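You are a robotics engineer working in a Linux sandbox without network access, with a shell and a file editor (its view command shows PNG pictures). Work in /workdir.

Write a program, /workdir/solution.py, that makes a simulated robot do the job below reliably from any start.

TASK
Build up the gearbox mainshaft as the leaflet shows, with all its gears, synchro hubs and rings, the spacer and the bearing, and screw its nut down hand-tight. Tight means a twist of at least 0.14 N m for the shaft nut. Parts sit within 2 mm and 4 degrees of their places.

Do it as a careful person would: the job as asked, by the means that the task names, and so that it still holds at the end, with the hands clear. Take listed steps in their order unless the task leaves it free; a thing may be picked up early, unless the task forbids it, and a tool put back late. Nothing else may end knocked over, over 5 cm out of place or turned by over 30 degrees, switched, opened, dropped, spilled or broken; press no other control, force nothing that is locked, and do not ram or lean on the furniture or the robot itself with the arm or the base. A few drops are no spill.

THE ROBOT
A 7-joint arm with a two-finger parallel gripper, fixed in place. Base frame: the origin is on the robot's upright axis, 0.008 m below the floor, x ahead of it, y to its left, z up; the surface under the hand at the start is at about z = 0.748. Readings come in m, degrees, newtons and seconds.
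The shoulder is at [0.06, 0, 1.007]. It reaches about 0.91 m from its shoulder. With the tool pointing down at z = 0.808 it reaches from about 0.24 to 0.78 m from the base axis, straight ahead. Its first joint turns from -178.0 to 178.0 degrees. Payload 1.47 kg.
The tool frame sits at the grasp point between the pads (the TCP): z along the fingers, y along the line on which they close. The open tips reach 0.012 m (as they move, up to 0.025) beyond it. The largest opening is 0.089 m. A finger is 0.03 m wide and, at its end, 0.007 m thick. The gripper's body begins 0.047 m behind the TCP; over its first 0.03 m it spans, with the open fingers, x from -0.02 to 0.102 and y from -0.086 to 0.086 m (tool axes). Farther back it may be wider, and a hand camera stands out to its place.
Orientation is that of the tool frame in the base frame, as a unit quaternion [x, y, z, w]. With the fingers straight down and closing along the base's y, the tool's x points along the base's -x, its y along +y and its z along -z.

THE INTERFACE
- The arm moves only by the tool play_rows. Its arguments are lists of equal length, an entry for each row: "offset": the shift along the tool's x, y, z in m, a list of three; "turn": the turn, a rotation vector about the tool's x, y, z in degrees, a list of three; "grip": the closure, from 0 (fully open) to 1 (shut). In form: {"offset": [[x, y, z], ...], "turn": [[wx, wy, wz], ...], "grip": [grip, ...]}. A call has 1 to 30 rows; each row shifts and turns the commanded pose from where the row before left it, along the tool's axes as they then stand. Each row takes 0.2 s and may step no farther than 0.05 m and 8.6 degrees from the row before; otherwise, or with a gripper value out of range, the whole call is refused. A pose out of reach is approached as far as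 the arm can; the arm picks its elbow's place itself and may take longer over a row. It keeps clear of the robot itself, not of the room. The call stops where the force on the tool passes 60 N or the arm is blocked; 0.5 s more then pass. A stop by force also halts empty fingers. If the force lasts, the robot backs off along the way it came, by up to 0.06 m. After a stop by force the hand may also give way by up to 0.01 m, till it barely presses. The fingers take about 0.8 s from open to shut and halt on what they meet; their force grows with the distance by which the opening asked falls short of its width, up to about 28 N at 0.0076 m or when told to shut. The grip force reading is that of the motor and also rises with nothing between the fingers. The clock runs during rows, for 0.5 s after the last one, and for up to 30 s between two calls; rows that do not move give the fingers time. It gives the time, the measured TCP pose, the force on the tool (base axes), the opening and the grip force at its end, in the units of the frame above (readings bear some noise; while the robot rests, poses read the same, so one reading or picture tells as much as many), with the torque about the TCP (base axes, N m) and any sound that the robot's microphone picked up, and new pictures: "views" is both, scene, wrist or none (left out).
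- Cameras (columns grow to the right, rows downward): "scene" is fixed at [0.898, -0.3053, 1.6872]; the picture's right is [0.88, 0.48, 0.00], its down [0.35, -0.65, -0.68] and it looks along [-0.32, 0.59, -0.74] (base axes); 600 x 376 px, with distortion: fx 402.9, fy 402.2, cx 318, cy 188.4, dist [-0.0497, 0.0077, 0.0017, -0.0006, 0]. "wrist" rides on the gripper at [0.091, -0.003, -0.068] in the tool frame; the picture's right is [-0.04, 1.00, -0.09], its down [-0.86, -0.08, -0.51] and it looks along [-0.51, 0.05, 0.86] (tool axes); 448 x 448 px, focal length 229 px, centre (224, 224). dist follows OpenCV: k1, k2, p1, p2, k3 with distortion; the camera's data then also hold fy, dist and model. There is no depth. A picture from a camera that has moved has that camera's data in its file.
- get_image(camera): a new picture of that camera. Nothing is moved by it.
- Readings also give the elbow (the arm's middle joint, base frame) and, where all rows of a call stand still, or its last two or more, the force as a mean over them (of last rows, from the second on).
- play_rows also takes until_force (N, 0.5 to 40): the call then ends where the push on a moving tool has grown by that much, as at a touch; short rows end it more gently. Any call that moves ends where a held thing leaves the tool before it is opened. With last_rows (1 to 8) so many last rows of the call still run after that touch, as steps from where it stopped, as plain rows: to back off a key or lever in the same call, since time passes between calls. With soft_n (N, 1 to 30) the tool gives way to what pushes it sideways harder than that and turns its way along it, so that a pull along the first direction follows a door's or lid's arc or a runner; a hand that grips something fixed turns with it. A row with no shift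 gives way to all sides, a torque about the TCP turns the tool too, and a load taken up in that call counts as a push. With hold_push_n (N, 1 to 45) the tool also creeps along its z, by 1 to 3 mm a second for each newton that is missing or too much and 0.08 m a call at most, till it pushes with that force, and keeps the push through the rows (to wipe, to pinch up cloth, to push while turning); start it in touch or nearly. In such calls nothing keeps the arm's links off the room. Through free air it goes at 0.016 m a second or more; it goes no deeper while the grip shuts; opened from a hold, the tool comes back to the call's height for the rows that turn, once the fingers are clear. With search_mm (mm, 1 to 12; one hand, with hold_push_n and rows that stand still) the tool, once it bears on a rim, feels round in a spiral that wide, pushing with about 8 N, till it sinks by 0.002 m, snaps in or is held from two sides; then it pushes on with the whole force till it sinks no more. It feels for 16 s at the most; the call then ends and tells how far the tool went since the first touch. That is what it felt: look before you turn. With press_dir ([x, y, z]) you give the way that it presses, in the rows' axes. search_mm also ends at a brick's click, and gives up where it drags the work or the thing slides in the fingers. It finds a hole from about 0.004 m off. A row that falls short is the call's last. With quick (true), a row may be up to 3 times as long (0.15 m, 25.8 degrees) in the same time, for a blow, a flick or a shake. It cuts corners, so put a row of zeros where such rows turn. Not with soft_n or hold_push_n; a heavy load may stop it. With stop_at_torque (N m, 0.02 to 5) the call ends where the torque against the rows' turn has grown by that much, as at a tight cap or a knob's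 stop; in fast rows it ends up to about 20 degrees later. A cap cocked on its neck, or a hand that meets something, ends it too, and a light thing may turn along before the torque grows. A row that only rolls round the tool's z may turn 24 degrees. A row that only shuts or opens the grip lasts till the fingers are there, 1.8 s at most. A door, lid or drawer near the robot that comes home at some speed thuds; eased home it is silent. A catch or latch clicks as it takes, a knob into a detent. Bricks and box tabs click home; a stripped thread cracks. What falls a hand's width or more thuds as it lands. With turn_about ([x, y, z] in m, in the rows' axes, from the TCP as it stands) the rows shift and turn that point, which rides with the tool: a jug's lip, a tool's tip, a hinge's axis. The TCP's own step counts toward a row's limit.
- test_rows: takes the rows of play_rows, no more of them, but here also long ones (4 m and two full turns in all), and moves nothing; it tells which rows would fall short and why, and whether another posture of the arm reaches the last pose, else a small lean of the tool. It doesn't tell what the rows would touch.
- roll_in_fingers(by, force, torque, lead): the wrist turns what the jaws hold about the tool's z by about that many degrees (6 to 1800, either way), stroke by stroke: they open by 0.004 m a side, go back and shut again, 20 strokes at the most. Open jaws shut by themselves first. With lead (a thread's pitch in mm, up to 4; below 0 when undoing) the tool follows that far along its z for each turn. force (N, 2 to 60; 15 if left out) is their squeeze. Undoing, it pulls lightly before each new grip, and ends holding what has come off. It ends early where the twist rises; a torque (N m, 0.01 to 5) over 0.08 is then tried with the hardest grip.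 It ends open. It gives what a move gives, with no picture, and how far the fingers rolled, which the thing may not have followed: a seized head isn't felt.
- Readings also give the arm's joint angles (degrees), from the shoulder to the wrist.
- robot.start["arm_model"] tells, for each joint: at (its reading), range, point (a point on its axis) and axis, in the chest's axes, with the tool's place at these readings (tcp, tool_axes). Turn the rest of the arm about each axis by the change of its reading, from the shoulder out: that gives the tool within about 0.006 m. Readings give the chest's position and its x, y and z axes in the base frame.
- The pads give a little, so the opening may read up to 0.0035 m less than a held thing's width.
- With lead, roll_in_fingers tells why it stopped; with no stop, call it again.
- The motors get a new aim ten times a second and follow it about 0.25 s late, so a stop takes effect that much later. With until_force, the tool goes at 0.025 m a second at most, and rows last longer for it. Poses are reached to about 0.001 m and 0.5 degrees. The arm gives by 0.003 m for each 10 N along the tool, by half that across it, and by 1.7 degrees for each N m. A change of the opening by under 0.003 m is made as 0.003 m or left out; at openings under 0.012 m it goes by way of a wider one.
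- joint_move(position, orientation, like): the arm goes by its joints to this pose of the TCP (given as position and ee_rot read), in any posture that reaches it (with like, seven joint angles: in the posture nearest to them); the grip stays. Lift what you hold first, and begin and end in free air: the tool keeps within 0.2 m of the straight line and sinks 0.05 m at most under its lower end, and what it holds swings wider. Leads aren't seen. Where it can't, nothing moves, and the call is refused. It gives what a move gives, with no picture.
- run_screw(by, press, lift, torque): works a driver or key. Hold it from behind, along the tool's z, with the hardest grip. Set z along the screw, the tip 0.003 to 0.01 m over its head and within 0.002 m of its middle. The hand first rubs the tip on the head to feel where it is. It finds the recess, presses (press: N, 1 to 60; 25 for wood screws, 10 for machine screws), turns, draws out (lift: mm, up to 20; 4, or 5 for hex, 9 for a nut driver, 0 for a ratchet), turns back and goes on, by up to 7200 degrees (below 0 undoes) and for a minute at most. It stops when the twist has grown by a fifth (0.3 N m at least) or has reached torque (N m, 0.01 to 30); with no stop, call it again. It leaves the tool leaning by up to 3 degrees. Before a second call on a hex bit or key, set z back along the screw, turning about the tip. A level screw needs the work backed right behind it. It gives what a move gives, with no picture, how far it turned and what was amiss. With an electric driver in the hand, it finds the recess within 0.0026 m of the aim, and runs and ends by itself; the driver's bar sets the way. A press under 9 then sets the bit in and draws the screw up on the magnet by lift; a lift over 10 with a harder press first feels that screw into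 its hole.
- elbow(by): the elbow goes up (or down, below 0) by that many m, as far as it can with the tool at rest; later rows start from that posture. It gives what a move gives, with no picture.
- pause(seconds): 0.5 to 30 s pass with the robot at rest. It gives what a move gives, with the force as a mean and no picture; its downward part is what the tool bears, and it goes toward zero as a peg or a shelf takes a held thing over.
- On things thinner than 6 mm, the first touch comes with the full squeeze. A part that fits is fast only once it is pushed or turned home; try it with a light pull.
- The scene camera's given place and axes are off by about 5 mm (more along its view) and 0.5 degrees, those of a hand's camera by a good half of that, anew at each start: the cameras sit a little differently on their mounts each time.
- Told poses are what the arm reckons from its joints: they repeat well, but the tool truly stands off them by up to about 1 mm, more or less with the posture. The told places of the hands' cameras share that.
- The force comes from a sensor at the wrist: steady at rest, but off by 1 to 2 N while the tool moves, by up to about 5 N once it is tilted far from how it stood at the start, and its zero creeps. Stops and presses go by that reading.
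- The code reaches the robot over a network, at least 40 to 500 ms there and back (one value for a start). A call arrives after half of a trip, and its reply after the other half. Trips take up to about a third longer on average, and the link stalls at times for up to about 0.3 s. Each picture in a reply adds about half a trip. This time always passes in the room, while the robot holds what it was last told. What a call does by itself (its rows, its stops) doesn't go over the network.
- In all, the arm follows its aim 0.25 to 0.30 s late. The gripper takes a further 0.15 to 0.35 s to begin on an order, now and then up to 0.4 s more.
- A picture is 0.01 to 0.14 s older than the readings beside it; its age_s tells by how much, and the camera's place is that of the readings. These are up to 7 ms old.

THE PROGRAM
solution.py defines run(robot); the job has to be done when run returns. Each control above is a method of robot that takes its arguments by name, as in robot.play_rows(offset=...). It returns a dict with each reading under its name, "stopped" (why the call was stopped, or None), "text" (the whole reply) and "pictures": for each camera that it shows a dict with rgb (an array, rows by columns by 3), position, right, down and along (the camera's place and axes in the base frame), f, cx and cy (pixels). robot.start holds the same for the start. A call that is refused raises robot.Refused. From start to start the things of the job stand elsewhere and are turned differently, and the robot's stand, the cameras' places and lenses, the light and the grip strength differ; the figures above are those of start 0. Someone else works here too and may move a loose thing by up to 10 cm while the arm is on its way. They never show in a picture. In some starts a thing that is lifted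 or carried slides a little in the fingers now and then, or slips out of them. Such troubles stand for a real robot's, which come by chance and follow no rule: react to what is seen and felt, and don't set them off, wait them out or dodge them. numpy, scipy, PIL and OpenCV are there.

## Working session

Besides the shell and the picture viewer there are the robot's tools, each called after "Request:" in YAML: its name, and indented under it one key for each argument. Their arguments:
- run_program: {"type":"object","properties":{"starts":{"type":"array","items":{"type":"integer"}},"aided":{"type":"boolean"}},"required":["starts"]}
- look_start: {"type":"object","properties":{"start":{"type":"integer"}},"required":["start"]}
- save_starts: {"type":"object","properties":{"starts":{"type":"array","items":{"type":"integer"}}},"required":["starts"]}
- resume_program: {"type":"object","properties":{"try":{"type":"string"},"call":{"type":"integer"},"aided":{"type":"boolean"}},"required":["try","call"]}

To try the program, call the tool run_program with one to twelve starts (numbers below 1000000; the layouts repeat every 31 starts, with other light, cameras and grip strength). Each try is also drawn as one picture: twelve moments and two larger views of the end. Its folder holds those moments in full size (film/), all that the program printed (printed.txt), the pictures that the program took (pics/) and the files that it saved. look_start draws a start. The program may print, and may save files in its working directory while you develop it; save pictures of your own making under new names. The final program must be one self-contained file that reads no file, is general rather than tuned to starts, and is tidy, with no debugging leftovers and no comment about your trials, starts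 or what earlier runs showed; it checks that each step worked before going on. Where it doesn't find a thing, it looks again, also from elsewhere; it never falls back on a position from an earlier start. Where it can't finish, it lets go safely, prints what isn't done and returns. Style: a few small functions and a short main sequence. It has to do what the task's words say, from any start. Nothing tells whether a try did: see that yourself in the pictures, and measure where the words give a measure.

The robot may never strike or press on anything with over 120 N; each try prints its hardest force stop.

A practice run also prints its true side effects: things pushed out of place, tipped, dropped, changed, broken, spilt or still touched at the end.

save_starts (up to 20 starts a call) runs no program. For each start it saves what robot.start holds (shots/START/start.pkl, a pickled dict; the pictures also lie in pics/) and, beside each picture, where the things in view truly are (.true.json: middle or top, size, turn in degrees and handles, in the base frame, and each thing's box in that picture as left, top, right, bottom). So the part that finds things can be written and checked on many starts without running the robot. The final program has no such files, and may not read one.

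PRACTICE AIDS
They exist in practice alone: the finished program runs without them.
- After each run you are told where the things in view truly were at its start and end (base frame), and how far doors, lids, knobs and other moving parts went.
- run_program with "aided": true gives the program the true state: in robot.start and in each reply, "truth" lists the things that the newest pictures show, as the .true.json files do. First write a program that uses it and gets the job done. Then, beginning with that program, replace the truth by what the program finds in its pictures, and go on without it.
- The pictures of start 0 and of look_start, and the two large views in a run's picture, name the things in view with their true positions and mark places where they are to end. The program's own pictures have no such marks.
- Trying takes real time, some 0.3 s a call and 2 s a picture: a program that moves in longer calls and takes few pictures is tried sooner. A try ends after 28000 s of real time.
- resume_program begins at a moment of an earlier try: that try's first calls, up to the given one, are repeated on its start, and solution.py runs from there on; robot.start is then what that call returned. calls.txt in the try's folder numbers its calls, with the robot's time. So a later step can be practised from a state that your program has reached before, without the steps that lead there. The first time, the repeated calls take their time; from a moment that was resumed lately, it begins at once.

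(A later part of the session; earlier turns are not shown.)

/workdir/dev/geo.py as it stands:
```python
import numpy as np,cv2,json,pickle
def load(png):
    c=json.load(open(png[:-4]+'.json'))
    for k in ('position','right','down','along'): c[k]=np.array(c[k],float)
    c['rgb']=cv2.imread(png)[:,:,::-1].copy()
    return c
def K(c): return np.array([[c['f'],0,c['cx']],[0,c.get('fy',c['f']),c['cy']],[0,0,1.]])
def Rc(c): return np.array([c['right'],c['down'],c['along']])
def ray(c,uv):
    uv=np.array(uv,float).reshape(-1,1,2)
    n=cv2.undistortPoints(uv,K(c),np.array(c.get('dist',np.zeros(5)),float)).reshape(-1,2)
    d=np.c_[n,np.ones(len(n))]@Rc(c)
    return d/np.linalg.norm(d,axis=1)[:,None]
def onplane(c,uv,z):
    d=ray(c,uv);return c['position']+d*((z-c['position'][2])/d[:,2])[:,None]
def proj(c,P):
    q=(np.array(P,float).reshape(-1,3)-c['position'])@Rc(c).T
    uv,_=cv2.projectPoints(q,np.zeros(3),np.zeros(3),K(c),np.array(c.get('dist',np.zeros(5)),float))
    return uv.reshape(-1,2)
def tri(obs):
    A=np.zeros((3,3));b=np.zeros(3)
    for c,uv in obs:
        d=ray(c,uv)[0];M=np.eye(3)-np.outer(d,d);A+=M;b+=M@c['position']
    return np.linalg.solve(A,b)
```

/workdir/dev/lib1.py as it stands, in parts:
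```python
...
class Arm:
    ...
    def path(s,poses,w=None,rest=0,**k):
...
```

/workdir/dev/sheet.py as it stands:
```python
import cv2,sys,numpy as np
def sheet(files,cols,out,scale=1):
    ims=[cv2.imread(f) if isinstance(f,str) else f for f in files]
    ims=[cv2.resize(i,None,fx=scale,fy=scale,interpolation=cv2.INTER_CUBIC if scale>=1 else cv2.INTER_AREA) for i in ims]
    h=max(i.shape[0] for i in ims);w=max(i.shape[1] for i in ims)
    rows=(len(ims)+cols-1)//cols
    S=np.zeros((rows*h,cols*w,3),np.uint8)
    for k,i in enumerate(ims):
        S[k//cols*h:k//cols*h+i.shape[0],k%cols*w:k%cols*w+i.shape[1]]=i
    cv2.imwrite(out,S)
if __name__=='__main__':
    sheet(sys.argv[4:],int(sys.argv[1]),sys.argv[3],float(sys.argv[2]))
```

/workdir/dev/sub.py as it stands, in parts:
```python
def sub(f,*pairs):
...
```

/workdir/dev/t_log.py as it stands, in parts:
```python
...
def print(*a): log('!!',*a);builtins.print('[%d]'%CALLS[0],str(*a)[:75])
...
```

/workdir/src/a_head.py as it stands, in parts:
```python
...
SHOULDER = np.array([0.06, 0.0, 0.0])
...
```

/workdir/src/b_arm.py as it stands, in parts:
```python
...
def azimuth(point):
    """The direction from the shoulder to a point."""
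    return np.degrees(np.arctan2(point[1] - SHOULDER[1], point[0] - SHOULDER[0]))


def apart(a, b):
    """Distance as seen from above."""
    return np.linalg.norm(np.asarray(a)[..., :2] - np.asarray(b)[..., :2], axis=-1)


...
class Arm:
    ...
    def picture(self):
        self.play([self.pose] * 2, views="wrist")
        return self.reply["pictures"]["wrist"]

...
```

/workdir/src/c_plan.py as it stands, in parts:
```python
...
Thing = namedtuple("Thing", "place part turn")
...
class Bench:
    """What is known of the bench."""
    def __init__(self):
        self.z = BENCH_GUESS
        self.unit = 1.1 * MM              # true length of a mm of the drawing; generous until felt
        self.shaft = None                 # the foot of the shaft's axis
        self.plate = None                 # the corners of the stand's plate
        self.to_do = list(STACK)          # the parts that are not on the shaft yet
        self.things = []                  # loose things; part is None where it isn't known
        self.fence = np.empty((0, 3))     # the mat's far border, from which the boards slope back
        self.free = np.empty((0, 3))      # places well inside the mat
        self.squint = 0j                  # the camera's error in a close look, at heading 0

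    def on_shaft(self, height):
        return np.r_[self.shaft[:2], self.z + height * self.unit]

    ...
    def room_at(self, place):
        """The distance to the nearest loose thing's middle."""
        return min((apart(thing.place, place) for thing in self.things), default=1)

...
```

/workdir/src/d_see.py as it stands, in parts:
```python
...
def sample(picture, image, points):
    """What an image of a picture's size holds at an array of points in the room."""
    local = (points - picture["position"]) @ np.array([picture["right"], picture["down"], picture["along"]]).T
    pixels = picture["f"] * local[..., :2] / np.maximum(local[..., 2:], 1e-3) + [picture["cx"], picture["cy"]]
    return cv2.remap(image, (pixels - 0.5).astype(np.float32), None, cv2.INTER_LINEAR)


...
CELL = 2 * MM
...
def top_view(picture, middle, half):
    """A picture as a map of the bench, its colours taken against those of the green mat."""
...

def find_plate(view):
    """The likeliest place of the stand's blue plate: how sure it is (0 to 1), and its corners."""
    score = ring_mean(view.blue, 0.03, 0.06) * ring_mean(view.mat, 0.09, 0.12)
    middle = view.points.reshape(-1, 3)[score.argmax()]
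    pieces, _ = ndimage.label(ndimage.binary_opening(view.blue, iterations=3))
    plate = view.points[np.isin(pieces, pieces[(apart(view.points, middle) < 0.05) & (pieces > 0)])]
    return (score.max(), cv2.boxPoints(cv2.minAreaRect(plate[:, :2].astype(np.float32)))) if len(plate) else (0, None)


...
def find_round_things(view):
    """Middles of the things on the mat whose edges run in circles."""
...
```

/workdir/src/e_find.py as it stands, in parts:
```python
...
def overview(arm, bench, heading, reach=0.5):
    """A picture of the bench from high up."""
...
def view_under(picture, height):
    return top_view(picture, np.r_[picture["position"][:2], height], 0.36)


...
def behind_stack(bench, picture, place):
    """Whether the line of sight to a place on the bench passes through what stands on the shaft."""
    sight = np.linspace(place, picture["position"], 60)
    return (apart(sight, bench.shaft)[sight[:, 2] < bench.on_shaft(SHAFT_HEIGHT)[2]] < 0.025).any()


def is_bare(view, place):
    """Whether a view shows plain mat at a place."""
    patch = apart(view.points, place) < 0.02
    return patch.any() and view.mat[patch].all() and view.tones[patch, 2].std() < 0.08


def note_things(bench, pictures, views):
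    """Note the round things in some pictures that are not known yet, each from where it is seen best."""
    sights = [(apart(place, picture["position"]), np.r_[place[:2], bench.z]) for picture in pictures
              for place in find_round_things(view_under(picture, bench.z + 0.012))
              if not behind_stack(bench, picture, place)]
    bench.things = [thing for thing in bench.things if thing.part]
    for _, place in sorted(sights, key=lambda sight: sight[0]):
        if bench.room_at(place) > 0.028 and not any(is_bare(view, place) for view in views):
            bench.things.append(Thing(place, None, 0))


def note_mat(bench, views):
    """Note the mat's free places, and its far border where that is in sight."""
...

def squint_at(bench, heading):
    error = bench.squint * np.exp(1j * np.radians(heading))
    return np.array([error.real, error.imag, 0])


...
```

Request:
run_program:
  starts: [241,242,243,244,245,246,247,1271,2021,3007,4507,5131]

```text
start 241: the program ran to its end; ended at 1671 s after 707 calls; force stops 0; side effects: none; picture: runs/038_start241/film.png
truly, at the start (base frame, m): red ringed gear middle [0.798, -0.087, 0.763], turned -157.0 degrees; synchro ring middle [0.321, 0.284, 0.755], turned 128.0 degrees; black synchro hub middle [0.136, 0.554, 0.761], turned 148.0 degrees; synchro ring middle [0.569, 0.343, 0.755], turned 7.0 degrees; yellow ringed gear middle [0.426, 0.513, 0.768], turned -5.0 degrees; spacer collar middle [0.563, 0.051, 0.755], turned 10.0 degrees; green ringed gear middle [0.648, 0.278, 0.763], turned 103.0 degrees; synchro ring middle [0.304, 0.379, 0.755], turned -60.0 degrees; silver synchro hub middle [0.227, 0.598, 0.761], turned 128.0 degrees; synchro ring middle [0.684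, 0.185, 0.755], turned -136.0 degrees; blue ringed gear middle [0.393, 0.218, 0.763], turned -43.0 degrees; ball bearing middle [0.602, 0.124, 0.757], turned -28.0 degrees; shaft nut middle [0.623, -0.019, 0.757], turned 162.0 degrees
truly, at the end (base frame, m): red ringed gear middle [0.529, 0.234, 0.802], turned -139.0 degrees; yellow ringed gear middle [0.529, 0.234, 0.858], turned -18.0 degrees; green ringed gear middle [0.53, 0.233, 0.9], turned 148.0 degrees; silver synchro hub middle [0.529, 0.234, 0.925], turned -49.0 degrees; synchro ring middle [0.53, 0.234, 0.938], turned -119.0 degrees; blue ringed gear middle [0.529, 0.234, 0.95], turned 11.0 degrees; ball bearing middle [0.53, 0.233, 0.971], turned -94.0 degrees; shaft nut middle [0.529, 0.233, 0.988], turned -11.0 degrees
synchro ring: stopped in row 16: the held thing left the tool; the commanded pose is now the measured one
spacer collar: stopped in row 4: the held thing left the tool; the commanded pose is now the measured one
silver hub: stopped in row 4: the held thing left the tool; the commanded pose is now the measured one
silver hub: stopped in row 16: the held thing left the tool; the commanded pose is now the measured one
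ball bearing: stopped in row 13: the held thing left the tool; the commanded pose is now the measured one
The mainshaft is built up and its nut is tight.

start 242: the program ran to its end; ended at 1342 s after 551 calls; force stops 1, the hardest at 62 N; side effects: none; picture: runs/038_start242/film.png
truly, at the start (base frame, m): red ringed gear middle [0.361, 0.363, 0.76], turned 115.0 degrees; synchro ring middle [0.458, 0.11, 0.753], turned 171.0 degrees; black synchro hub middle [0.555, 0.006, 0.758], turned -111.0 degrees; synchro ring middle [0.296, 0.457, 0.753], turned 7.0 degrees; yellow ringed gear middle [0.349, 0.589, 0.764], turned 18.0 degrees; spacer collar middle [0.423, 0.439, 0.753], turned -100.0 degrees; green ringed gear middle [0.671, 0.248, 0.759], turned -29.0 degrees; synchro ring middle [0.585, 0.082, 0.753], turned 58.0 degrees; silver synchro hub middle [0.755, -0.119, 0.758], turned 54.0 degrees; synchro ring middle [0.73, -0.024, 0.753], turned -15.0 degrees; blue ringed gear middle [0.73, 0.126, 0.759], turned -62.0 degrees; ball bearing middle [0.897, 0.012, 0.754], turned 13.0 degrees; shaft nut middle [0.404, 0.275, 0.754], turned -108.0 degrees
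truly, at the end (base frame, m): red ringed gear middle [0.524, 0.28, 0.793], turned 170.0 degrees; synchro ring middle [0.524, 0.28, 0.827], turned 67.0 degrees; black synchro hub middle [0.525, 0.28, 0.815], turned -55.0 degrees; synchro ring middle [0.525, 0.28, 0.803], turned 23.0 degrees; yellow ringed gear middle [0.524, 0.28, 0.841], turned -12.0 degrees; green ringed gear middle [0.525, 0.28, 0.878], turned -20.0 degrees; synchro ring middle [0.525, 0.281, 0.888], turned 38.0 degrees; silver synchro hub middle [0.524, 0.28, 0.9], turned 127.0 degrees; synchro ring middle [0.524, 0.28, 0.911], turned 20.0 degrees; blue ringed gear middle [0.524, 0.28, 0.921], turned -53.0 degrees; ball bearing middle [0.524, 0.28, 0.939], turned 6.0 degrees; shaft nut middle [0.524, 0.28, 0.953], turned 136.0 degrees
shaft nut: the jaws missed it
The mainshaft is built up and its nut is tight.

start 243: the program ran to its end; ended at 1597 s after 637 calls; force stops 0; side effects: none; picture: runs/038_start243/film.png
truly, at the start (base frame, m): red ringed gear middle [0.417, 0.571, 0.762], turned -71.0 degrees; synchro ring middle [0.257, 0.264, 0.754], turned -101.0 degrees; black synchro hub middle [0.381, -0.11, 0.76], turned 110.0 degrees; synchro ring middle [0.539, 0.327, 0.754], turned 24.0 degrees; yellow ringed gear middle [0.474, -0.09, 0.766], turned -99.0 degrees; spacer collar middle [0.329, 0.133, 0.754], turned -151.0 degrees; green ringed gear middle [0.555, 0.214, 0.761], turned -97.0 degrees; synchro ring middle [0.372, 0.025, 0.754], turned 67.0 degrees; silver synchro hub middle [0.265, 0.556, 0.76], turned 179.0 degrees; synchro ring middle [0.448, -0.01, 0.754], turned -134.0 degrees; blue ringed gear middle [0.561, 0.066, 0.761],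 turned -120.0 degrees; ball bearing middle [0.405, 0.459, 0.756], turned -66.0 degrees; shaft nut middle [0.294, 0.453, 0.756], turned 158.0 degrees
truly, at the end (base frame, m): red ringed gear middle [0.379, 0.293, 0.798], turned -84.0 degrees; synchro ring middle [0.379, 0.293, 0.809], turned -38.0 degrees; black synchro hub middle [0.38, 0.293, 0.822], turned 159.0 degrees; synchro ring middle [0.379, 0.292, 0.834], turned 71.0 degrees; yellow ringed gear middle [0.38, 0.292, 0.85], turned -106.0 degrees; green ringed gear middle [0.38, 0.292, 0.889], turned -27.0 degrees; synchro ring middle [0.38, 0.292, 0.9], turned -4.0 degrees; silver synchro hub middle [0.38, 0.293, 0.913], turned 160.0 degrees; synchro ring middle [0.379, 0.293, 0.925], turned 26.0 degrees; blue ringed gear middle [0.379, 0.292, 0.937], turned -137.0 degrees; ball bearing middle [0.38, 0.293, 0.956], turned -42.0 degrees; shaft nut middle [0.379, 0.293, 0.971], turned -36.0 degrees
red gear: stopped in row 4: the held thing left the tool; the commanded pose is now the measured one
synchro ring: stopped in row 4: the held thing left the tool; the commanded pose is now the measured one
yellow gear: stopped in row 4: the held thing left the tool; the commanded pose is now the measured one
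The mainshaft is built up and its nut is tight.

start 244: the program ran to its end; ended at 1166 s after 500 calls; force stops 0; side effects: none; picture: runs/038_start244/film.png
truly, at the start (base frame, m): red ringed gear middle [0.465, 0.502, 0.757], turned 22.0 degrees; synchro ring middle [0.349, 0.343, 0.749], turned -172.0 degrees; black synchro hub middle [0.448, 0.093, 0.755], turned 159.0 degrees; synchro ring middle [0.393, 0.179, 0.749], turned 71.0 degrees; yellow ringed gear middle [0.711, -0.093, 0.761], turned -41.0 degrees; spacer collar middle [0.671, 0.046, 0.749], turned -177.0 degrees; green ringed gear middle [0.691, 0.265, 0.757], turned -92.0 degrees; synchro ring middle [0.323, 0.46, 0.749], turned 99.0 degrees; silver synchro hub middle [0.797, 0.07, 0.755], turned 142.0 degrees; synchro ring middle [0.615, -0.198, 0.749], turned -11.0 degrees; blue ringed gear middle [0.437, 0.37, 0.757], turned -128.0 degrees; ball bearing middle [0.372, 0.583, 0.751], turned 15.0 degrees; shaft nut middle [0.548, 0.412, 0.751], turned -102.0 degrees
truly, at the end (base frame, m): red ringed gear middle [0.556, 0.202, 0.794], turned -2.0 degrees; yellow ringed gear middle [0.556, 0.201, 0.847], turned 6.0 degrees; green ringed gear middle [0.556, 0.201, 0.887], turned -107.0 degrees; silver synchro hub middle [0.556, 0.202, 0.911], turned -178.0 degrees; synchro ring middle [0.556, 0.202, 0.924], turned 3.0 degrees; blue ringed gear middle [0.556, 0.201, 0.935], turned -98.0 degrees; ball bearing middle [0.556, 0.201, 0.955], turned -23.0 degrees; shaft nut middle [0.555, 0.201, 0.971], turned -19.0 degrees
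The mainshaft is built up and its nut is tight.

start 245: the program ran to its end; ended at 1304 s after 517 calls; force stops 0; side effects: none; picture: runs/038_start245/film.png
truly, at the start (base frame, m): red ringed gear middle [0.243, 0.374, 0.75], turned -150.0 degrees; synchro ring middle [0.349, 0.343, 0.742], turned 147.0 degrees; black synchro hub middle [0.485, 0.532, 0.748], turned -92.0 degrees; synchro ring middle [0.399, 0.565, 0.742], turned 38.0 degrees; yellow ringed gear middle [0.064, 0.522, 0.754], turned 41.0 degrees; spacer collar middle [0.209, 0.575, 0.742], turned 112.0 degrees; green ringed gear middle [0.688, 0.131, 0.749], turned -152.0 degrees; synchro ring middle [0.274, 0.455, 0.742], turned -175.0 degrees; silver synchro hub middle [0.565, 0.218, 0.748], turned 59.0 degrees; synchro ring middle [0.507, 0.315, 0.742], turned 58.0 degrees; blue ringed gear middle [0.137, 0.797, 0.749], turned 129.0 degrees; ball bearing middle [0.615, 0.29, 0.744], turned -46.0 degrees; shaft nut middle [0.746, 0.331, 0.744], turned 113.0 degrees
truly, at the end (base frame, m): red ringed gear middle [0.396, 0.431, 0.786], turned 77.0 degrees; yellow ringed gear middle [0.396, 0.431, 0.84], turned -25.0 degrees; green ringed gear middle [0.396, 0.431, 0.88], turned -109.0 degrees; silver synchro hub middle [0.397, 0.43, 0.904], turned 82.0 degrees; synchro ring middle [0.397, 0.43, 0.916], turned 42.0 degrees; blue ringed gear middle [0.396, 0.431, 0.928], turned 73.0 degrees; ball bearing middle [0.397, 0.43, 0.948], turned -28.0 degrees; shaft nut middle [0.396, 0.43, 0.963], turned -161.0 degrees
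The mainshaft is built up and its nut is tight.

start 246: the program ran to its end; ended at 2017 s after 867 calls; force stops 0; side effects: none; picture: runs/038_start246/film.png
truly, at the start (base frame, m): red ringed gear middle [0.221, 0.451, 0.76], turned 139.0 degrees; synchro ring middle [0.475, 0.467, 0.751], turned 63.0 degrees; black synchro hub middle [0.559, -0.027, 0.758], turned 139.0 degrees; synchro ring middle [0.504, 0.382, 0.751], turned 134.0 degrees; yellow ringed gear middle [0.443, 0.131, 0.764], turned -9.0 degrees; spacer collar middle [0.68, 0.146, 0.751], turned -93.0 degrees; green ringed gear middle [0.323, 0.716, 0.759], turned 92.0 degrees; synchro ring middle [0.147, 0.703, 0.751], turned -58.0 degrees; silver synchro hub middle [0.335, 0.302, 0.758], turned 14.0 degrees; synchro ring middle [0.607, 0.231, 0.751], turned -75.0 degrees; blue ringed gear middle [0.45, 0.25, 0.759], turned -95.0 degrees; ball bearing middle [0.534, 0.297, 0.754], turned -99.0 degrees; shaft nut middle [0.212, 0.584, 0.754], turned 1.0 degrees
truly, at the end (base frame, m): red ringed gear middle [0.4, 0.369, 0.798], turned -135.0 degrees; yellow ringed gear middle [0.4, 0.368, 0.852], turned 133.0 degrees; green ringed gear middle [0.4, 0.368, 0.894], turned 131.0 degrees; silver synchro hub middle [0.4, 0.368, 0.918], turned 58.0 degrees; synchro ring middle [0.4, 0.369, 0.931], turned -76.0 degrees; blue ringed gear middle [0.4, 0.369, 0.943], turned 152.0 degrees; ball bearing middle [0.4, 0.369, 0.964], turned -145.0 degrees; shaft nut middle [0.4, 0.368, 0.979], turned -64.0 degrees
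red gear: stopped in row 14: the held thing left the tool; the commanded pose is now the measured one
spacer collar: stopped in row 16: the held thing left the tool; the commanded pose is now the measured one
green gear: stopped in row 12: the held thing left the tool; the commanded pose is now the measured one
green gear: stopped in row 1: the held thing left the tool; the commanded pose is now the measured one
green gear: stopped in row 4: the held thing left the tool; the commanded pose is now the measured one
silver hub: it does not sit right in the fingers
blue gear: stopped in row 13: the held thing left the tool; the commanded pose is now the measured one
ball bearing: stopped in row 5: the held thing left the tool; the commanded pose is now the measured one
The mainshaft is built up and its nut is tight.

start 247: the program ran to its end; ended at 1221 s after 508 calls; force stops 0; side effects: none; picture: runs/038_start247/film.png
truly, at the start (base frame, m): red ringed gear middle [0.436, 0.28, 0.761], turned 109.0 degrees; synchro ring middle [0.448, 0.112, 0.753], turned 128.0 degrees; black synchro hub middle [0.791, 0.148, 0.759], turned 36.0 degrees; synchro ring middle [0.241, 0.276, 0.753], turned 177.0 degrees; yellow ringed gear middle [0.578, 0.014, 0.766], turned -28.0 degrees; spacer collar middle [0.521, 0.085, 0.753], turned -94.0 degrees; green ringed gear middle [0.717, -0.101, 0.761], turned -49.0 degrees; synchro ring middle [0.846, -0.082, 0.753], turned -34.0 degrees; silver synchro hub middle [0.266, 0.382, 0.759], turned 154.0 degrees; synchro ring middle [0.648, 0.296, 0.753], turned 136.0 degrees; blue ringed gear middle [0.35, 0.5, 0.761], turned 167.0 degrees; ball bearing middle [0.841, -0.199, 0.755], turned 92.0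 degrees; shaft nut middle [0.765, 0.012, 0.755], turned -83.0 degrees
truly, at the end (base frame, m): red ringed gear middle [0.588, 0.186, 0.799], turned 163.0 degrees; synchro ring middle [0.588, 0.186, 0.904], turned 51.0 degrees; black synchro hub middle [0.588, 0.187, 0.823], turned 82.0 degrees; synchro ring middle [0.589, 0.187, 0.81], turned 36.0 degrees; yellow ringed gear middle [0.588, 0.186, 0.852], turned -56.0 degrees; green ringed gear middle [0.588, 0.186, 0.893], turned -23.0 degrees; synchro ring middle [0.588, 0.187, 0.93], turned 6.0 degrees; silver synchro hub middle [0.588, 0.187, 0.917], turned -157.0 degrees; blue ringed gear middle [0.588, 0.187, 0.941], turned 138.0 degrees; ball bearing middle [0.588, 0.187, 0.962], turned 96.0 degrees; shaft nut middle [0.588, 0.187, 0.977], turned 174.0 degrees
blue gear: stopped in row 17: the held thing left the tool; the commanded pose is now the measured one
The mainshaft is built up and its nut is tight.

start 1271: the program ran to its end; ended at 1261 s after 477 calls; force stops 0; side effects: none; picture: runs/038_start1271/film.png
truly, at the start (base frame, m): red ringed gear middle [0.276, 0.409, 0.761], turned -134.0 degrees; synchro ring middle [0.387, 0.649, 0.753], turned -159.0 degrees; black synchro hub middle [0.437, 0.289, 0.759], turned 135.0 degrees; synchro ring middle [0.532, 0.538, 0.753], turned -141.0 degrees; yellow ringed gear middle [0.765, 0.219, 0.765], turned 155.0 degrees; spacer collar middle [0.195, 0.513, 0.753], turned 33.0 degrees; green ringed gear middle [0.517, 0.294, 0.76], turned -20.0 degrees; synchro ring middle [0.648, 0.202, 0.753], turned -4.0 degrees; silver synchro hub middle [0.322, 0.568, 0.759], turned 26.0 degrees; synchro ring middle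 [0.643, 0.286, 0.753], turned -95.0 degrees; blue ringed gear middle [0.689, 0.378, 0.76], turned 116.0 degrees; ball bearing middle [0.779, 0.083, 0.755], turned -86.0 degrees; shaft nut middle [0.379, 0.465, 0.755], turned 83.0 degrees
truly, at the end (base frame, m): red ringed gear middle [0.477, 0.413, 0.796], turned -71.0 degrees; yellow ringed gear middle [0.477, 0.413, 0.848], turned -159.0 degrees; green ringed gear middle [0.477, 0.413, 0.887], turned -40.0 degrees; synchro ring middle [0.477, 0.413, 0.922], turned 34.0 degrees; silver synchro hub middle [0.477, 0.413, 0.911], turned 28.0 degrees; blue ringed gear middle [0.477, 0.413, 0.934], turned 137.0 degrees; ball bearing middle [0.477, 0.413, 0.953], turned -67.0 degrees; shaft nut middle [0.477, 0.413, 0.968], turned -131.0 degrees
The mainshaft is built up and its nut is tight.

start 2021: the program ran to its end; ended at 1978 s after 824 calls; force stops 0; side effects: gearbox bench bottle was pushed out of place; picture: runs/038_start2021/film.png
truly, at the start (base frame, m): red ringed gear middle [0.501, 0.046, 0.747], turned 118.0 degrees; synchro ring middle [0.291, 0.315, 0.739], turned -28.0 degrees; black synchro hub middle [0.583, -0.07, 0.745], turned -173.0 degrees; synchro ring middle [0.151, 0.504, 0.739], turned 107.0 degrees; yellow ringed gear middle [0.558, 0.276, 0.751], turned 162.0 degrees; spacer collar middle [0.432, 0.231, 0.739], turned 48.0 degrees; green ringed gear middle [0.302, 0.626, 0.746], turned 29.0 degrees; synchro ring middle [0.364, 0.18, 0.739], turned 25.0 degrees; silver synchro hub middle [0.633, 0.043, 0.745], turned 127.0 degrees; synchro ring middle [0.49, 0.398, 0.739], turned -30.0 degrees; blue ringed gear middle [0.314, 0.421, 0.746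], turned -141.0 degrees; ball bearing middle [0.185, 0.724, 0.741], turned -151.0 degrees; shaft nut middle [0.228, 0.404, 0.741], turned 40.0 degrees
truly, at the end (base frame, m): red ringed gear middle [0.412, 0.351, 0.783], turned 67.0 degrees; yellow ringed gear middle [0.412, 0.351, 0.834], turned 126.0 degrees; green ringed gear middle [0.412, 0.352, 0.873], turned -9.0 degrees; synchro ring middle [0.412, 0.351, 0.909], turned 152.0 degrees; silver synchro hub middle [0.412, 0.351, 0.897], turned -178.0 degrees; blue ringed gear middle [0.412, 0.351, 0.92], turned -92.0 degrees; ball bearing middle [0.412, 0.351, 0.939], turned -180.0 degrees; shaft nut middle [0.412, 0.351, 0.954], turned -86.0 degrees
synchro ring: the jaws missed it
synchro ring: the jaws missed it
synchro ring: the jaws missed it
synchro ring: the jaws missed it
synchro ring: the jaws missed it
synchro ring: the jaws missed it
ball bearing: stopped in row 4: the held thing left the tool; the commanded pose is now the measured one
ball bearing: stopped in row 8: the held thing left the tool; the commanded pose is now the measured one
The mainshaft is built up and its nut is tight.

start 3007: the program ran to its end; ended at 1564 s after 602 calls; force stops 0; side effects: none; picture: runs/038_start3007/film.png
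truly, at the start (base frame, m): red ringed gear middle [0.276, 0.409, 0.761], turned -134.0 degrees; synchro ring middle [0.387, 0.649, 0.753], turned -159.0 degrees; black synchro hub middle [0.437, 0.289, 0.759], turned 135.0 degrees; synchro ring middle [0.532, 0.538, 0.753], turned -141.0 degrees; yellow ringed gear middle [0.765, 0.219, 0.765], turned 155.0 degrees; spacer collar middle [0.195, 0.513, 0.753], turned 33.0 degrees; green ringed gear middle [0.517, 0.294, 0.76], turned -20.0 degrees; synchro ring middle [0.648, 0.202, 0.753], turned -4.0 degrees; silver synchro hub middle [0.322, 0.568, 0.759], turned 26.0 degrees; synchro ring middle [0.643, 0.286, 0.753], turned -95.0 degrees; blue ringed gear middle [0.689, 0.378, 0.76], turned 116.0 degrees; ball bearing middle [0.779, 0.083, 0.755], turned -86.0 degrees; shaft nut middle [0.379, 0.465, 0.755], turned 83.0 degrees
truly, at the end (base frame, m): red ringed gear middle [0.477, 0.413, 0.796], turned -69.0 degrees; black synchro hub middle [0.477, 0.413, 0.82], turned 148.0 degrees; yellow ringed gear middle [0.477, 0.413, 0.848], turned 180.0 degrees; green ringed gear middle [0.477, 0.413, 0.887], turned -48.0 degrees; synchro ring middle [0.477, 0.413, 0.922], turned 35.0 degrees; silver synchro hub middle [0.477, 0.413, 0.911], turned 25.0 degrees; blue ringed gear middle [0.477, 0.413, 0.934], turned 149.0 degrees; ball bearing middle [0.477, 0.413, 0.953], turned -30.0 degrees; shaft nut middle [0.477, 0.413, 0.968], turned -133.0 degrees
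yellow gear: something holds the hand back
synchro ring: stopped in row 4: the held thing left the tool; the commanded pose is now the measured one
shaft nut: stopped in row 4: the held thing left the tool; the commanded pose is now the measured one
The mainshaft is built up and its nut is tight.

start 4507: the program ran to its end; ended at 1529 s after 589 calls; force stops 0; side effects: none; picture: runs/038_start4507/film.png
truly, at the start (base frame, m): red ringed gear middle [0.616, -0.266, 0.759], turned 45.0 degrees; synchro ring middle [0.424, 0.009, 0.751], turned 153.0 degrees; black synchro hub middle [0.673, 0.13, 0.757], turned -154.0 degrees; synchro ring middle [0.228, 0.478, 0.751], turned 87.0 degrees; yellow ringed gear middle [0.224, 0.351, 0.763], turned -89.0 degrees; spacer collar middle [0.18, 0.288, 0.751], turned 127.0 degrees; green ringed gear middle [0.322, 0.259, 0.758], turned 178.0 degrees; synchro ring middle [0.496, 0.315, 0.751], turned -179.0 degrees; silver synchro hub middle [0.327, 0.407, 0.757], turned -103.0 degrees; synchro ring middle [0.614, 0.191, 0.751], turned 73.0 degrees; blue ringed gear middle [0.378, 0.094, 0.758], turned 54.0 degrees; ball bearing middle [0.471, -0.07, 0.753], turned -76.0 degrees; shaft nut middle [0.659, -0.011, 0.753], turned -175.0 degrees
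truly, at the end (base frame, m): red ringed gear middle [0.44, 0.215, 0.796], turned 123.0 degrees; synchro ring middle [0.44, 0.216, 0.925], turned -60.0 degrees; black synchro hub middle [0.44, 0.216, 0.82], turned -118.0 degrees; yellow ringed gear middle [0.44, 0.216, 0.849], turned 105.0 degrees; green ringed gear middle [0.44, 0.215, 0.889], turned 43.0 degrees; silver synchro hub middle [0.44, 0.216, 0.913], turned -59.0 degrees; blue ringed gear middle [0.44, 0.216, 0.937], turned -23.0 degrees; ball bearing middle [0.44, 0.216, 0.957], turned 83.0 degrees; shaft nut middle [0.44, 0.216, 0.972], turned -103.0 degrees
synchro ring: stopped in row 5: the held thing left the tool; the commanded pose is now the measured one
The mainshaft is built up and its nut is tight.

start 5131: the program ran to its end; ended at 1296 s after 475 calls; force stops 0; side effects: none; picture: runs/038_start5131/film.png
truly, at the start (base frame, m): red ringed gear middle [0.15, 0.531, 0.748], turned -12.0 degrees; synchro ring middle [0.181, 0.751, 0.74], turned -178.0 degrees; black synchro hub middle [0.442, 0.537, 0.746], turned -119.0 degrees; synchro ring middle [0.138, 0.658, 0.74], turned 140.0 degrees; yellow ringed gear middle [-0.06, 0.718, 0.752], turned -42.0 degrees; spacer collar middle [0.174, 0.367, 0.74], turned -149.0 degrees; green ringed gear middle [0.69, 0.153, 0.747], turned -41.0 degrees; synchro ring middle [0.498, 0.151, 0.74], turned -134.0 degrees; silver synchro hub middle [0.582, 0.22, 0.746], turned -9.0 degrees; synchro ring middle [0.41, 0.257, 0.74], turned -53.0 degrees; blue ringed gear middle [0.269, 0.332, 0.747], turned 133.0 degrees; ball bearing middle [0.557, 0.023, 0.742], turned 66.0 degrees; shaft nut middle [0.034, 0.543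, 0.742], turned -103.0 degrees
truly, at the end (base frame, m): red ringed gear middle [0.316, 0.435, 0.784], turned 3.0 degrees; yellow ringed gear middle [0.316, 0.435, 0.837], turned -68.0 degrees; green ringed gear middle [0.316, 0.435, 0.877], turned 3.0 degrees; synchro ring middle [0.316, 0.436, 0.913], turned -22.0 degrees; silver synchro hub middle [0.316, 0.435, 0.901], turned 67.0 degrees; blue ringed gear middle [0.316, 0.435, 0.925], turned 134.0 degrees; ball bearing middle [0.316, 0.435, 0.945], turned 177.0 degrees; shaft nut middle [0.316, 0.435, 0.96], turned -96.0 degrees
black hub: stopped in row 2: the held thing left the tool; the commanded pose is now the measured one
The mainshaft is built up and its nut is tight.
```

View /workdir/runs/038_start2021/film.png

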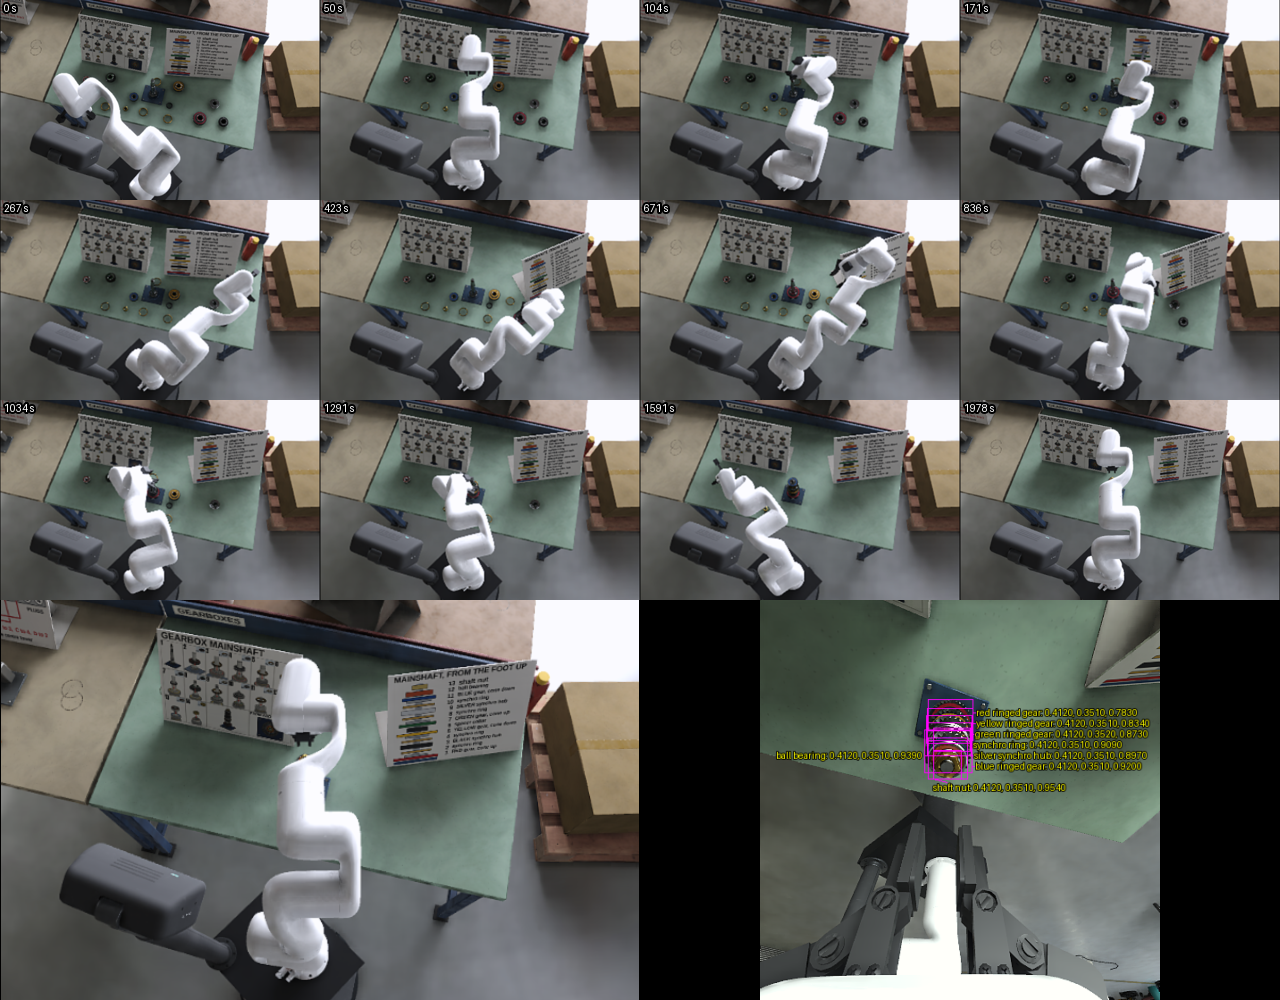

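```bash
cd /workdir; head -3 runs/038_start2021/calls.txt | cut -c1-300; ls runs/038_start2021
```

```text
1 2.5 s joint_move
2 3.7 s play_rows
3 5.4 s joint_move
calls.txt
film
film.png
pics
printed.txt
solution.py
```

```bash
cd /workdir && cat > dev/seq.py <<'E'
import glob,json,sys,numpy as np,cv2
sys.path.insert(0,'dev')
from sheet import sheet
run,a,b=sys.argv[1],int(sys.argv[2]),int(sys.argv[3]);out=[]
for f in sorted(glob.glob(f'runs/{run}/pics/*wrist.png'),key=lambda f:int(f.split('/')[-1].split('_')[0])):
    n=int(f.split('/')[-1].split('_')[0])
    if a<=n<=b:
        p=json.load(open(f[:-3]+'json'))['position'];im=cv2.imread(f)
        cv2.putText(im,'%d %.2f %.2f %.2f'%(n,*p),(4,440),0,1,(0,0,255),2);out.append(im)
print(len(out));sheet(out,8,'dev/s2.png',float(sys.argv[4]) if sys.argv[4:] else .42)
E
awk '$2>260 && $2<270 || $2>420 && $2<428 || $2>830 && $2<840 || $2>1030 && $2<1038' runs/038_start2021/calls.txt | tr '\n' ';'; python3 dev/seq.py 038_start2021 150 330
```

```text
121 262.9 s play_rows;122 265.6 s joint_move;123 266.8 s play_rows;124 269.0 s joint_move;188 421.0 s play_rows;189 423.3 s play_rows;190 424.9 s play_rows;357 831.1 s play_rows;358 833.5 s joint_move;359 835.7 s play_rows;360 836.7 s play_rows;361 837.7 s play_rows;362 838.7 s play_rows;455 1034.2 s play_rows;456 1035.2 s play_rows;457 1036.2 s play_rows;458 1037.2 s play_rows;17
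```

View /workdir/dev/s2.png

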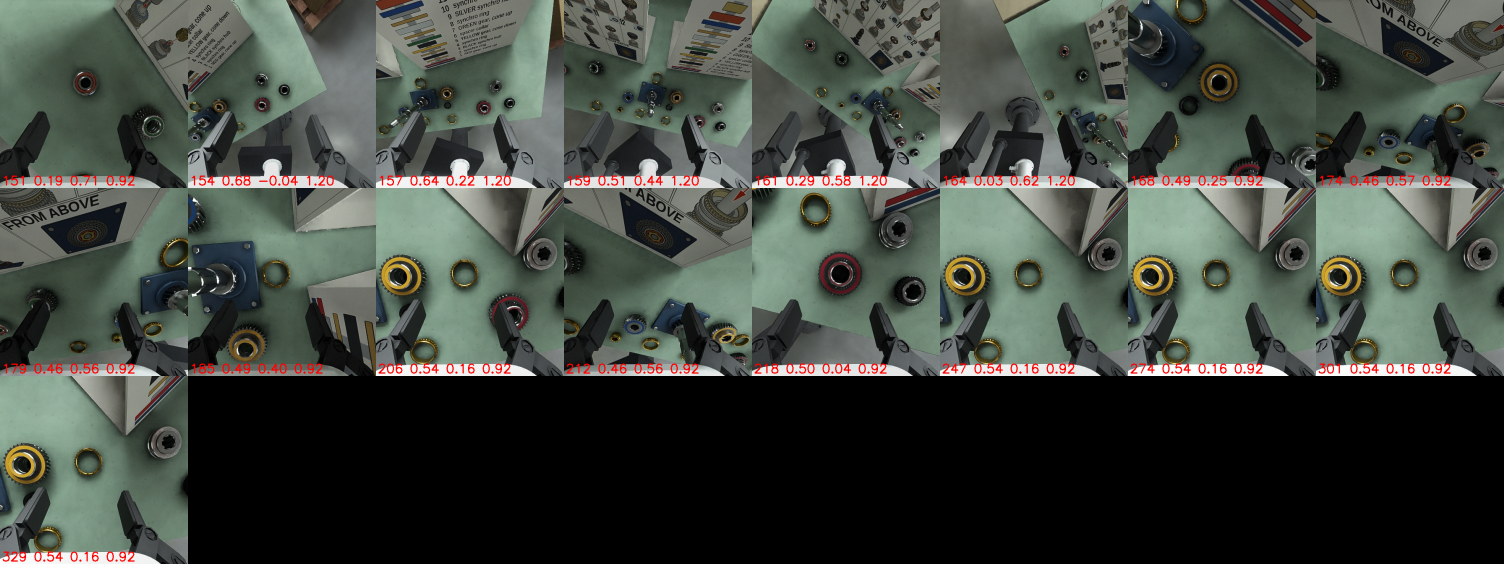

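```bash
cd /workdir && cat > dev/d12.py <<'E'
from d0 import *
from geo import load
def surveys(run):
    F=sorted(glob.glob(f'runs/{run}/pics/*wrist.png'),key=lambda f:int(f.split('/')[-1].split('_')[0]))
    P=np.array([json.load(open(f[:-3]+'json'))['position'] for f in F]);A=np.array([azimuth(p) for p in P]);i=0
    while i<len(F)-4:
        if (P[i:i+5,2]>1.17).all() and (np.abs(np.diff(A[i:i+4])-24)<1).all() and 5<A[i+4]-A[i+3]<25: yield [load(f) for f in F[i:i+5]];i+=5
        else: i+=1
def draw(b,pics,vs,extra=()):
    pts=vs[0].points;d=np.array([np.where(v.seen,apart(pts,p['position']),9) for v,p in zip(vs,pics)]);k=d.argmin(0)
    im=np.zeros(pts.shape,np.uint8)
    for i,p in enumerate(pics): im[k==i]=sample(p,p['rgb'],pts)[k==i][:,::-1]
    im[d.min(0)>5]=0;m=np.any([v.mat for v in vs],0);im[m]=im[m]*.5+np.array([0,110,0])
    px=lambda p:tuple(np.int32((np.array(p[:2])-pts[0,0,:2])/CELL).tolist())
    for p in b.fence: cv2.circle(im,px(p),3,(0,0,255),-1)
    for p in b.free: cv2.circle(im,px(p),2,(255,255,255),-1)
    for t in b.things: cv2.circle(im,px(t.place),10,(0,255,255),2)
    for p in extra: cv2.circle(im,px(p),3,(255,0,255),-1)
    cv2.circle(im,px(SHOULDER),8,(255,255,0),-1)
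    return im[::-1].copy()
if __name__=='__main__':
    out=[]
    for pics in surveys('038_start2021'):
        b=Bench();b.z=.734;b.shaft=np.array([.412,.351,b.z]);b.unit=.001
        vs=[top_view(p,b.on_shaft(0),.75) for p in pics];note_things(b,pics,vs);note_mat(b,vs);out.append(draw(b,pics,vs))
    sheet(out[:2],2,'dev/s2.png',.9)
E
python3 dev/d12.py
```

```text
(no output)
```

View /workdir/dev/s2.png

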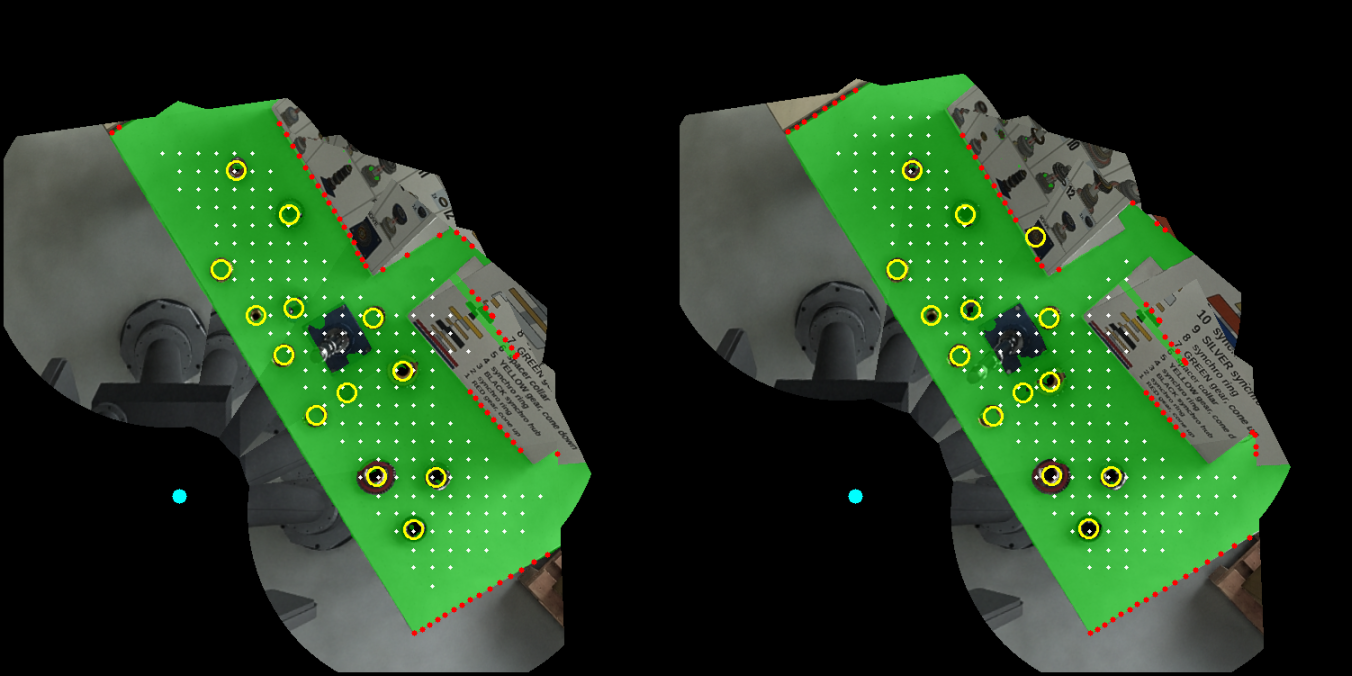

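```bash
cd /workdir; grep -n "def rounded\|def find_mat\|blocked" src/*.py; python3 - <<'E'
import sys;sys.path.insert(0,'dev')
from sub import sub
sub('src/d_see.py',("def find_plate(view):",'''def rounded(mask, radius):
    """The part of a mask that a disc of some radius can sweep."""
    cores = ndimage.distance_transform_edt(mask, CELL) > radius
    return ndimage.distance_transform_edt(~cores, CELL) <= radius


def find_mat(views, stand):
    """The mat round the stand, with what lies on it, but without the green print on the boards."""
    near = apart(views[0].points, stand) < 0.09
    others, _ = ndimage.label(~(rounded(np.any([view.mat for view in views], axis=0), 0.005) | near))
    small = np.bincount(others.ravel())[others] * CELL ** 2 < 0.02
    return ndimage.binary_propagation(near, mask=rounded((others == 0) | small, 0.04))


def find_plate(view):'''))
sub('src/e_find.py',(("def note_things","def squint_at"),'''def note_things(bench, pictures, views, mat):
    """Note the round things on the mat that are not known yet, each from where it is seen best."""
    on_mat = views[0].points[~rounded(~mat, 0.05)]
    sights = [(apart(place, picture["position"]), np.r_[place[:2], bench.z]) for picture in pictures
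              for place in find_round_things(view_under(picture, bench.z + 0.012))
              if apart(on_mat, place).min() < CELL and not behind_stack(bench, picture, place)]
    bench.things = [thing for thing in bench.things if thing.part]
    for _, place in sorted(sights, key=lambda sight: sight[0]):
        if bench.room_at(place) > 0.028 and not any(is_bare(view, place) for view in views):
            bench.things.append(Thing(place, None, 0))


def note_mat(bench, views, mat):
    """Note the mat's free places, and its border where that is in sight and doesn't face the robot."""
    points = views[0].points
    bench.free = points[::20, ::20][ndimage.distance_transform_edt(mat, CELL)[::20, ::20] > 0.07]
    seen = ndimage.binary_erosion(np.any([view.seen for view in views], axis=0), iterations=6)
    fence = []
    for outline in cv2.findContours(mat.astype(np.uint8), cv2.RETR_LIST, cv2.CHAIN_APPROX_NONE)[0]:
        columns, rows = outline[::7, 0].T
        border = points[rows, columns]
        facing = np.roll(azimuth(border.T), -1) - np.roll(azimuth(border.T), 1) > 0.3
        fence += list(border[seen[rows, columns] & ~facing])
    bench.fence = [place for place in fence if bench.room_at(place) > 0.05 and apart(place, bench.shaft) > 0.12]


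def survey(arm, bench, reach=0.5):
    """Look over the whole bench. Gives the pictures."""
    pictures = [overview(arm, bench, azimuth(bench.shaft) + aside, reach) for aside in (-48, -24, 0, 24, 48)]
    views = [top_view(picture, bench.on_shaft(0), 0.75) for picture in pictures]
    mat = find_mat(views, bench.shaft)
    note_things(bench, pictures, views, mat)
    note_mat(bench, views, mat)
    return pictures


'''))
sub('src/c_plan.py',("self.fence = np.empty((0, 3))     # the","self.fence = []                   # the"))
sub('dev/d12.py',("note_things(b,pics,vs);note_mat(b,vs);","m=find_mat(vs,b.shaft);note_things(b,pics,vs,m);note_mat(b,vs,m);"))
E
python3 dev/d12.py
```

```text
(no output)
```

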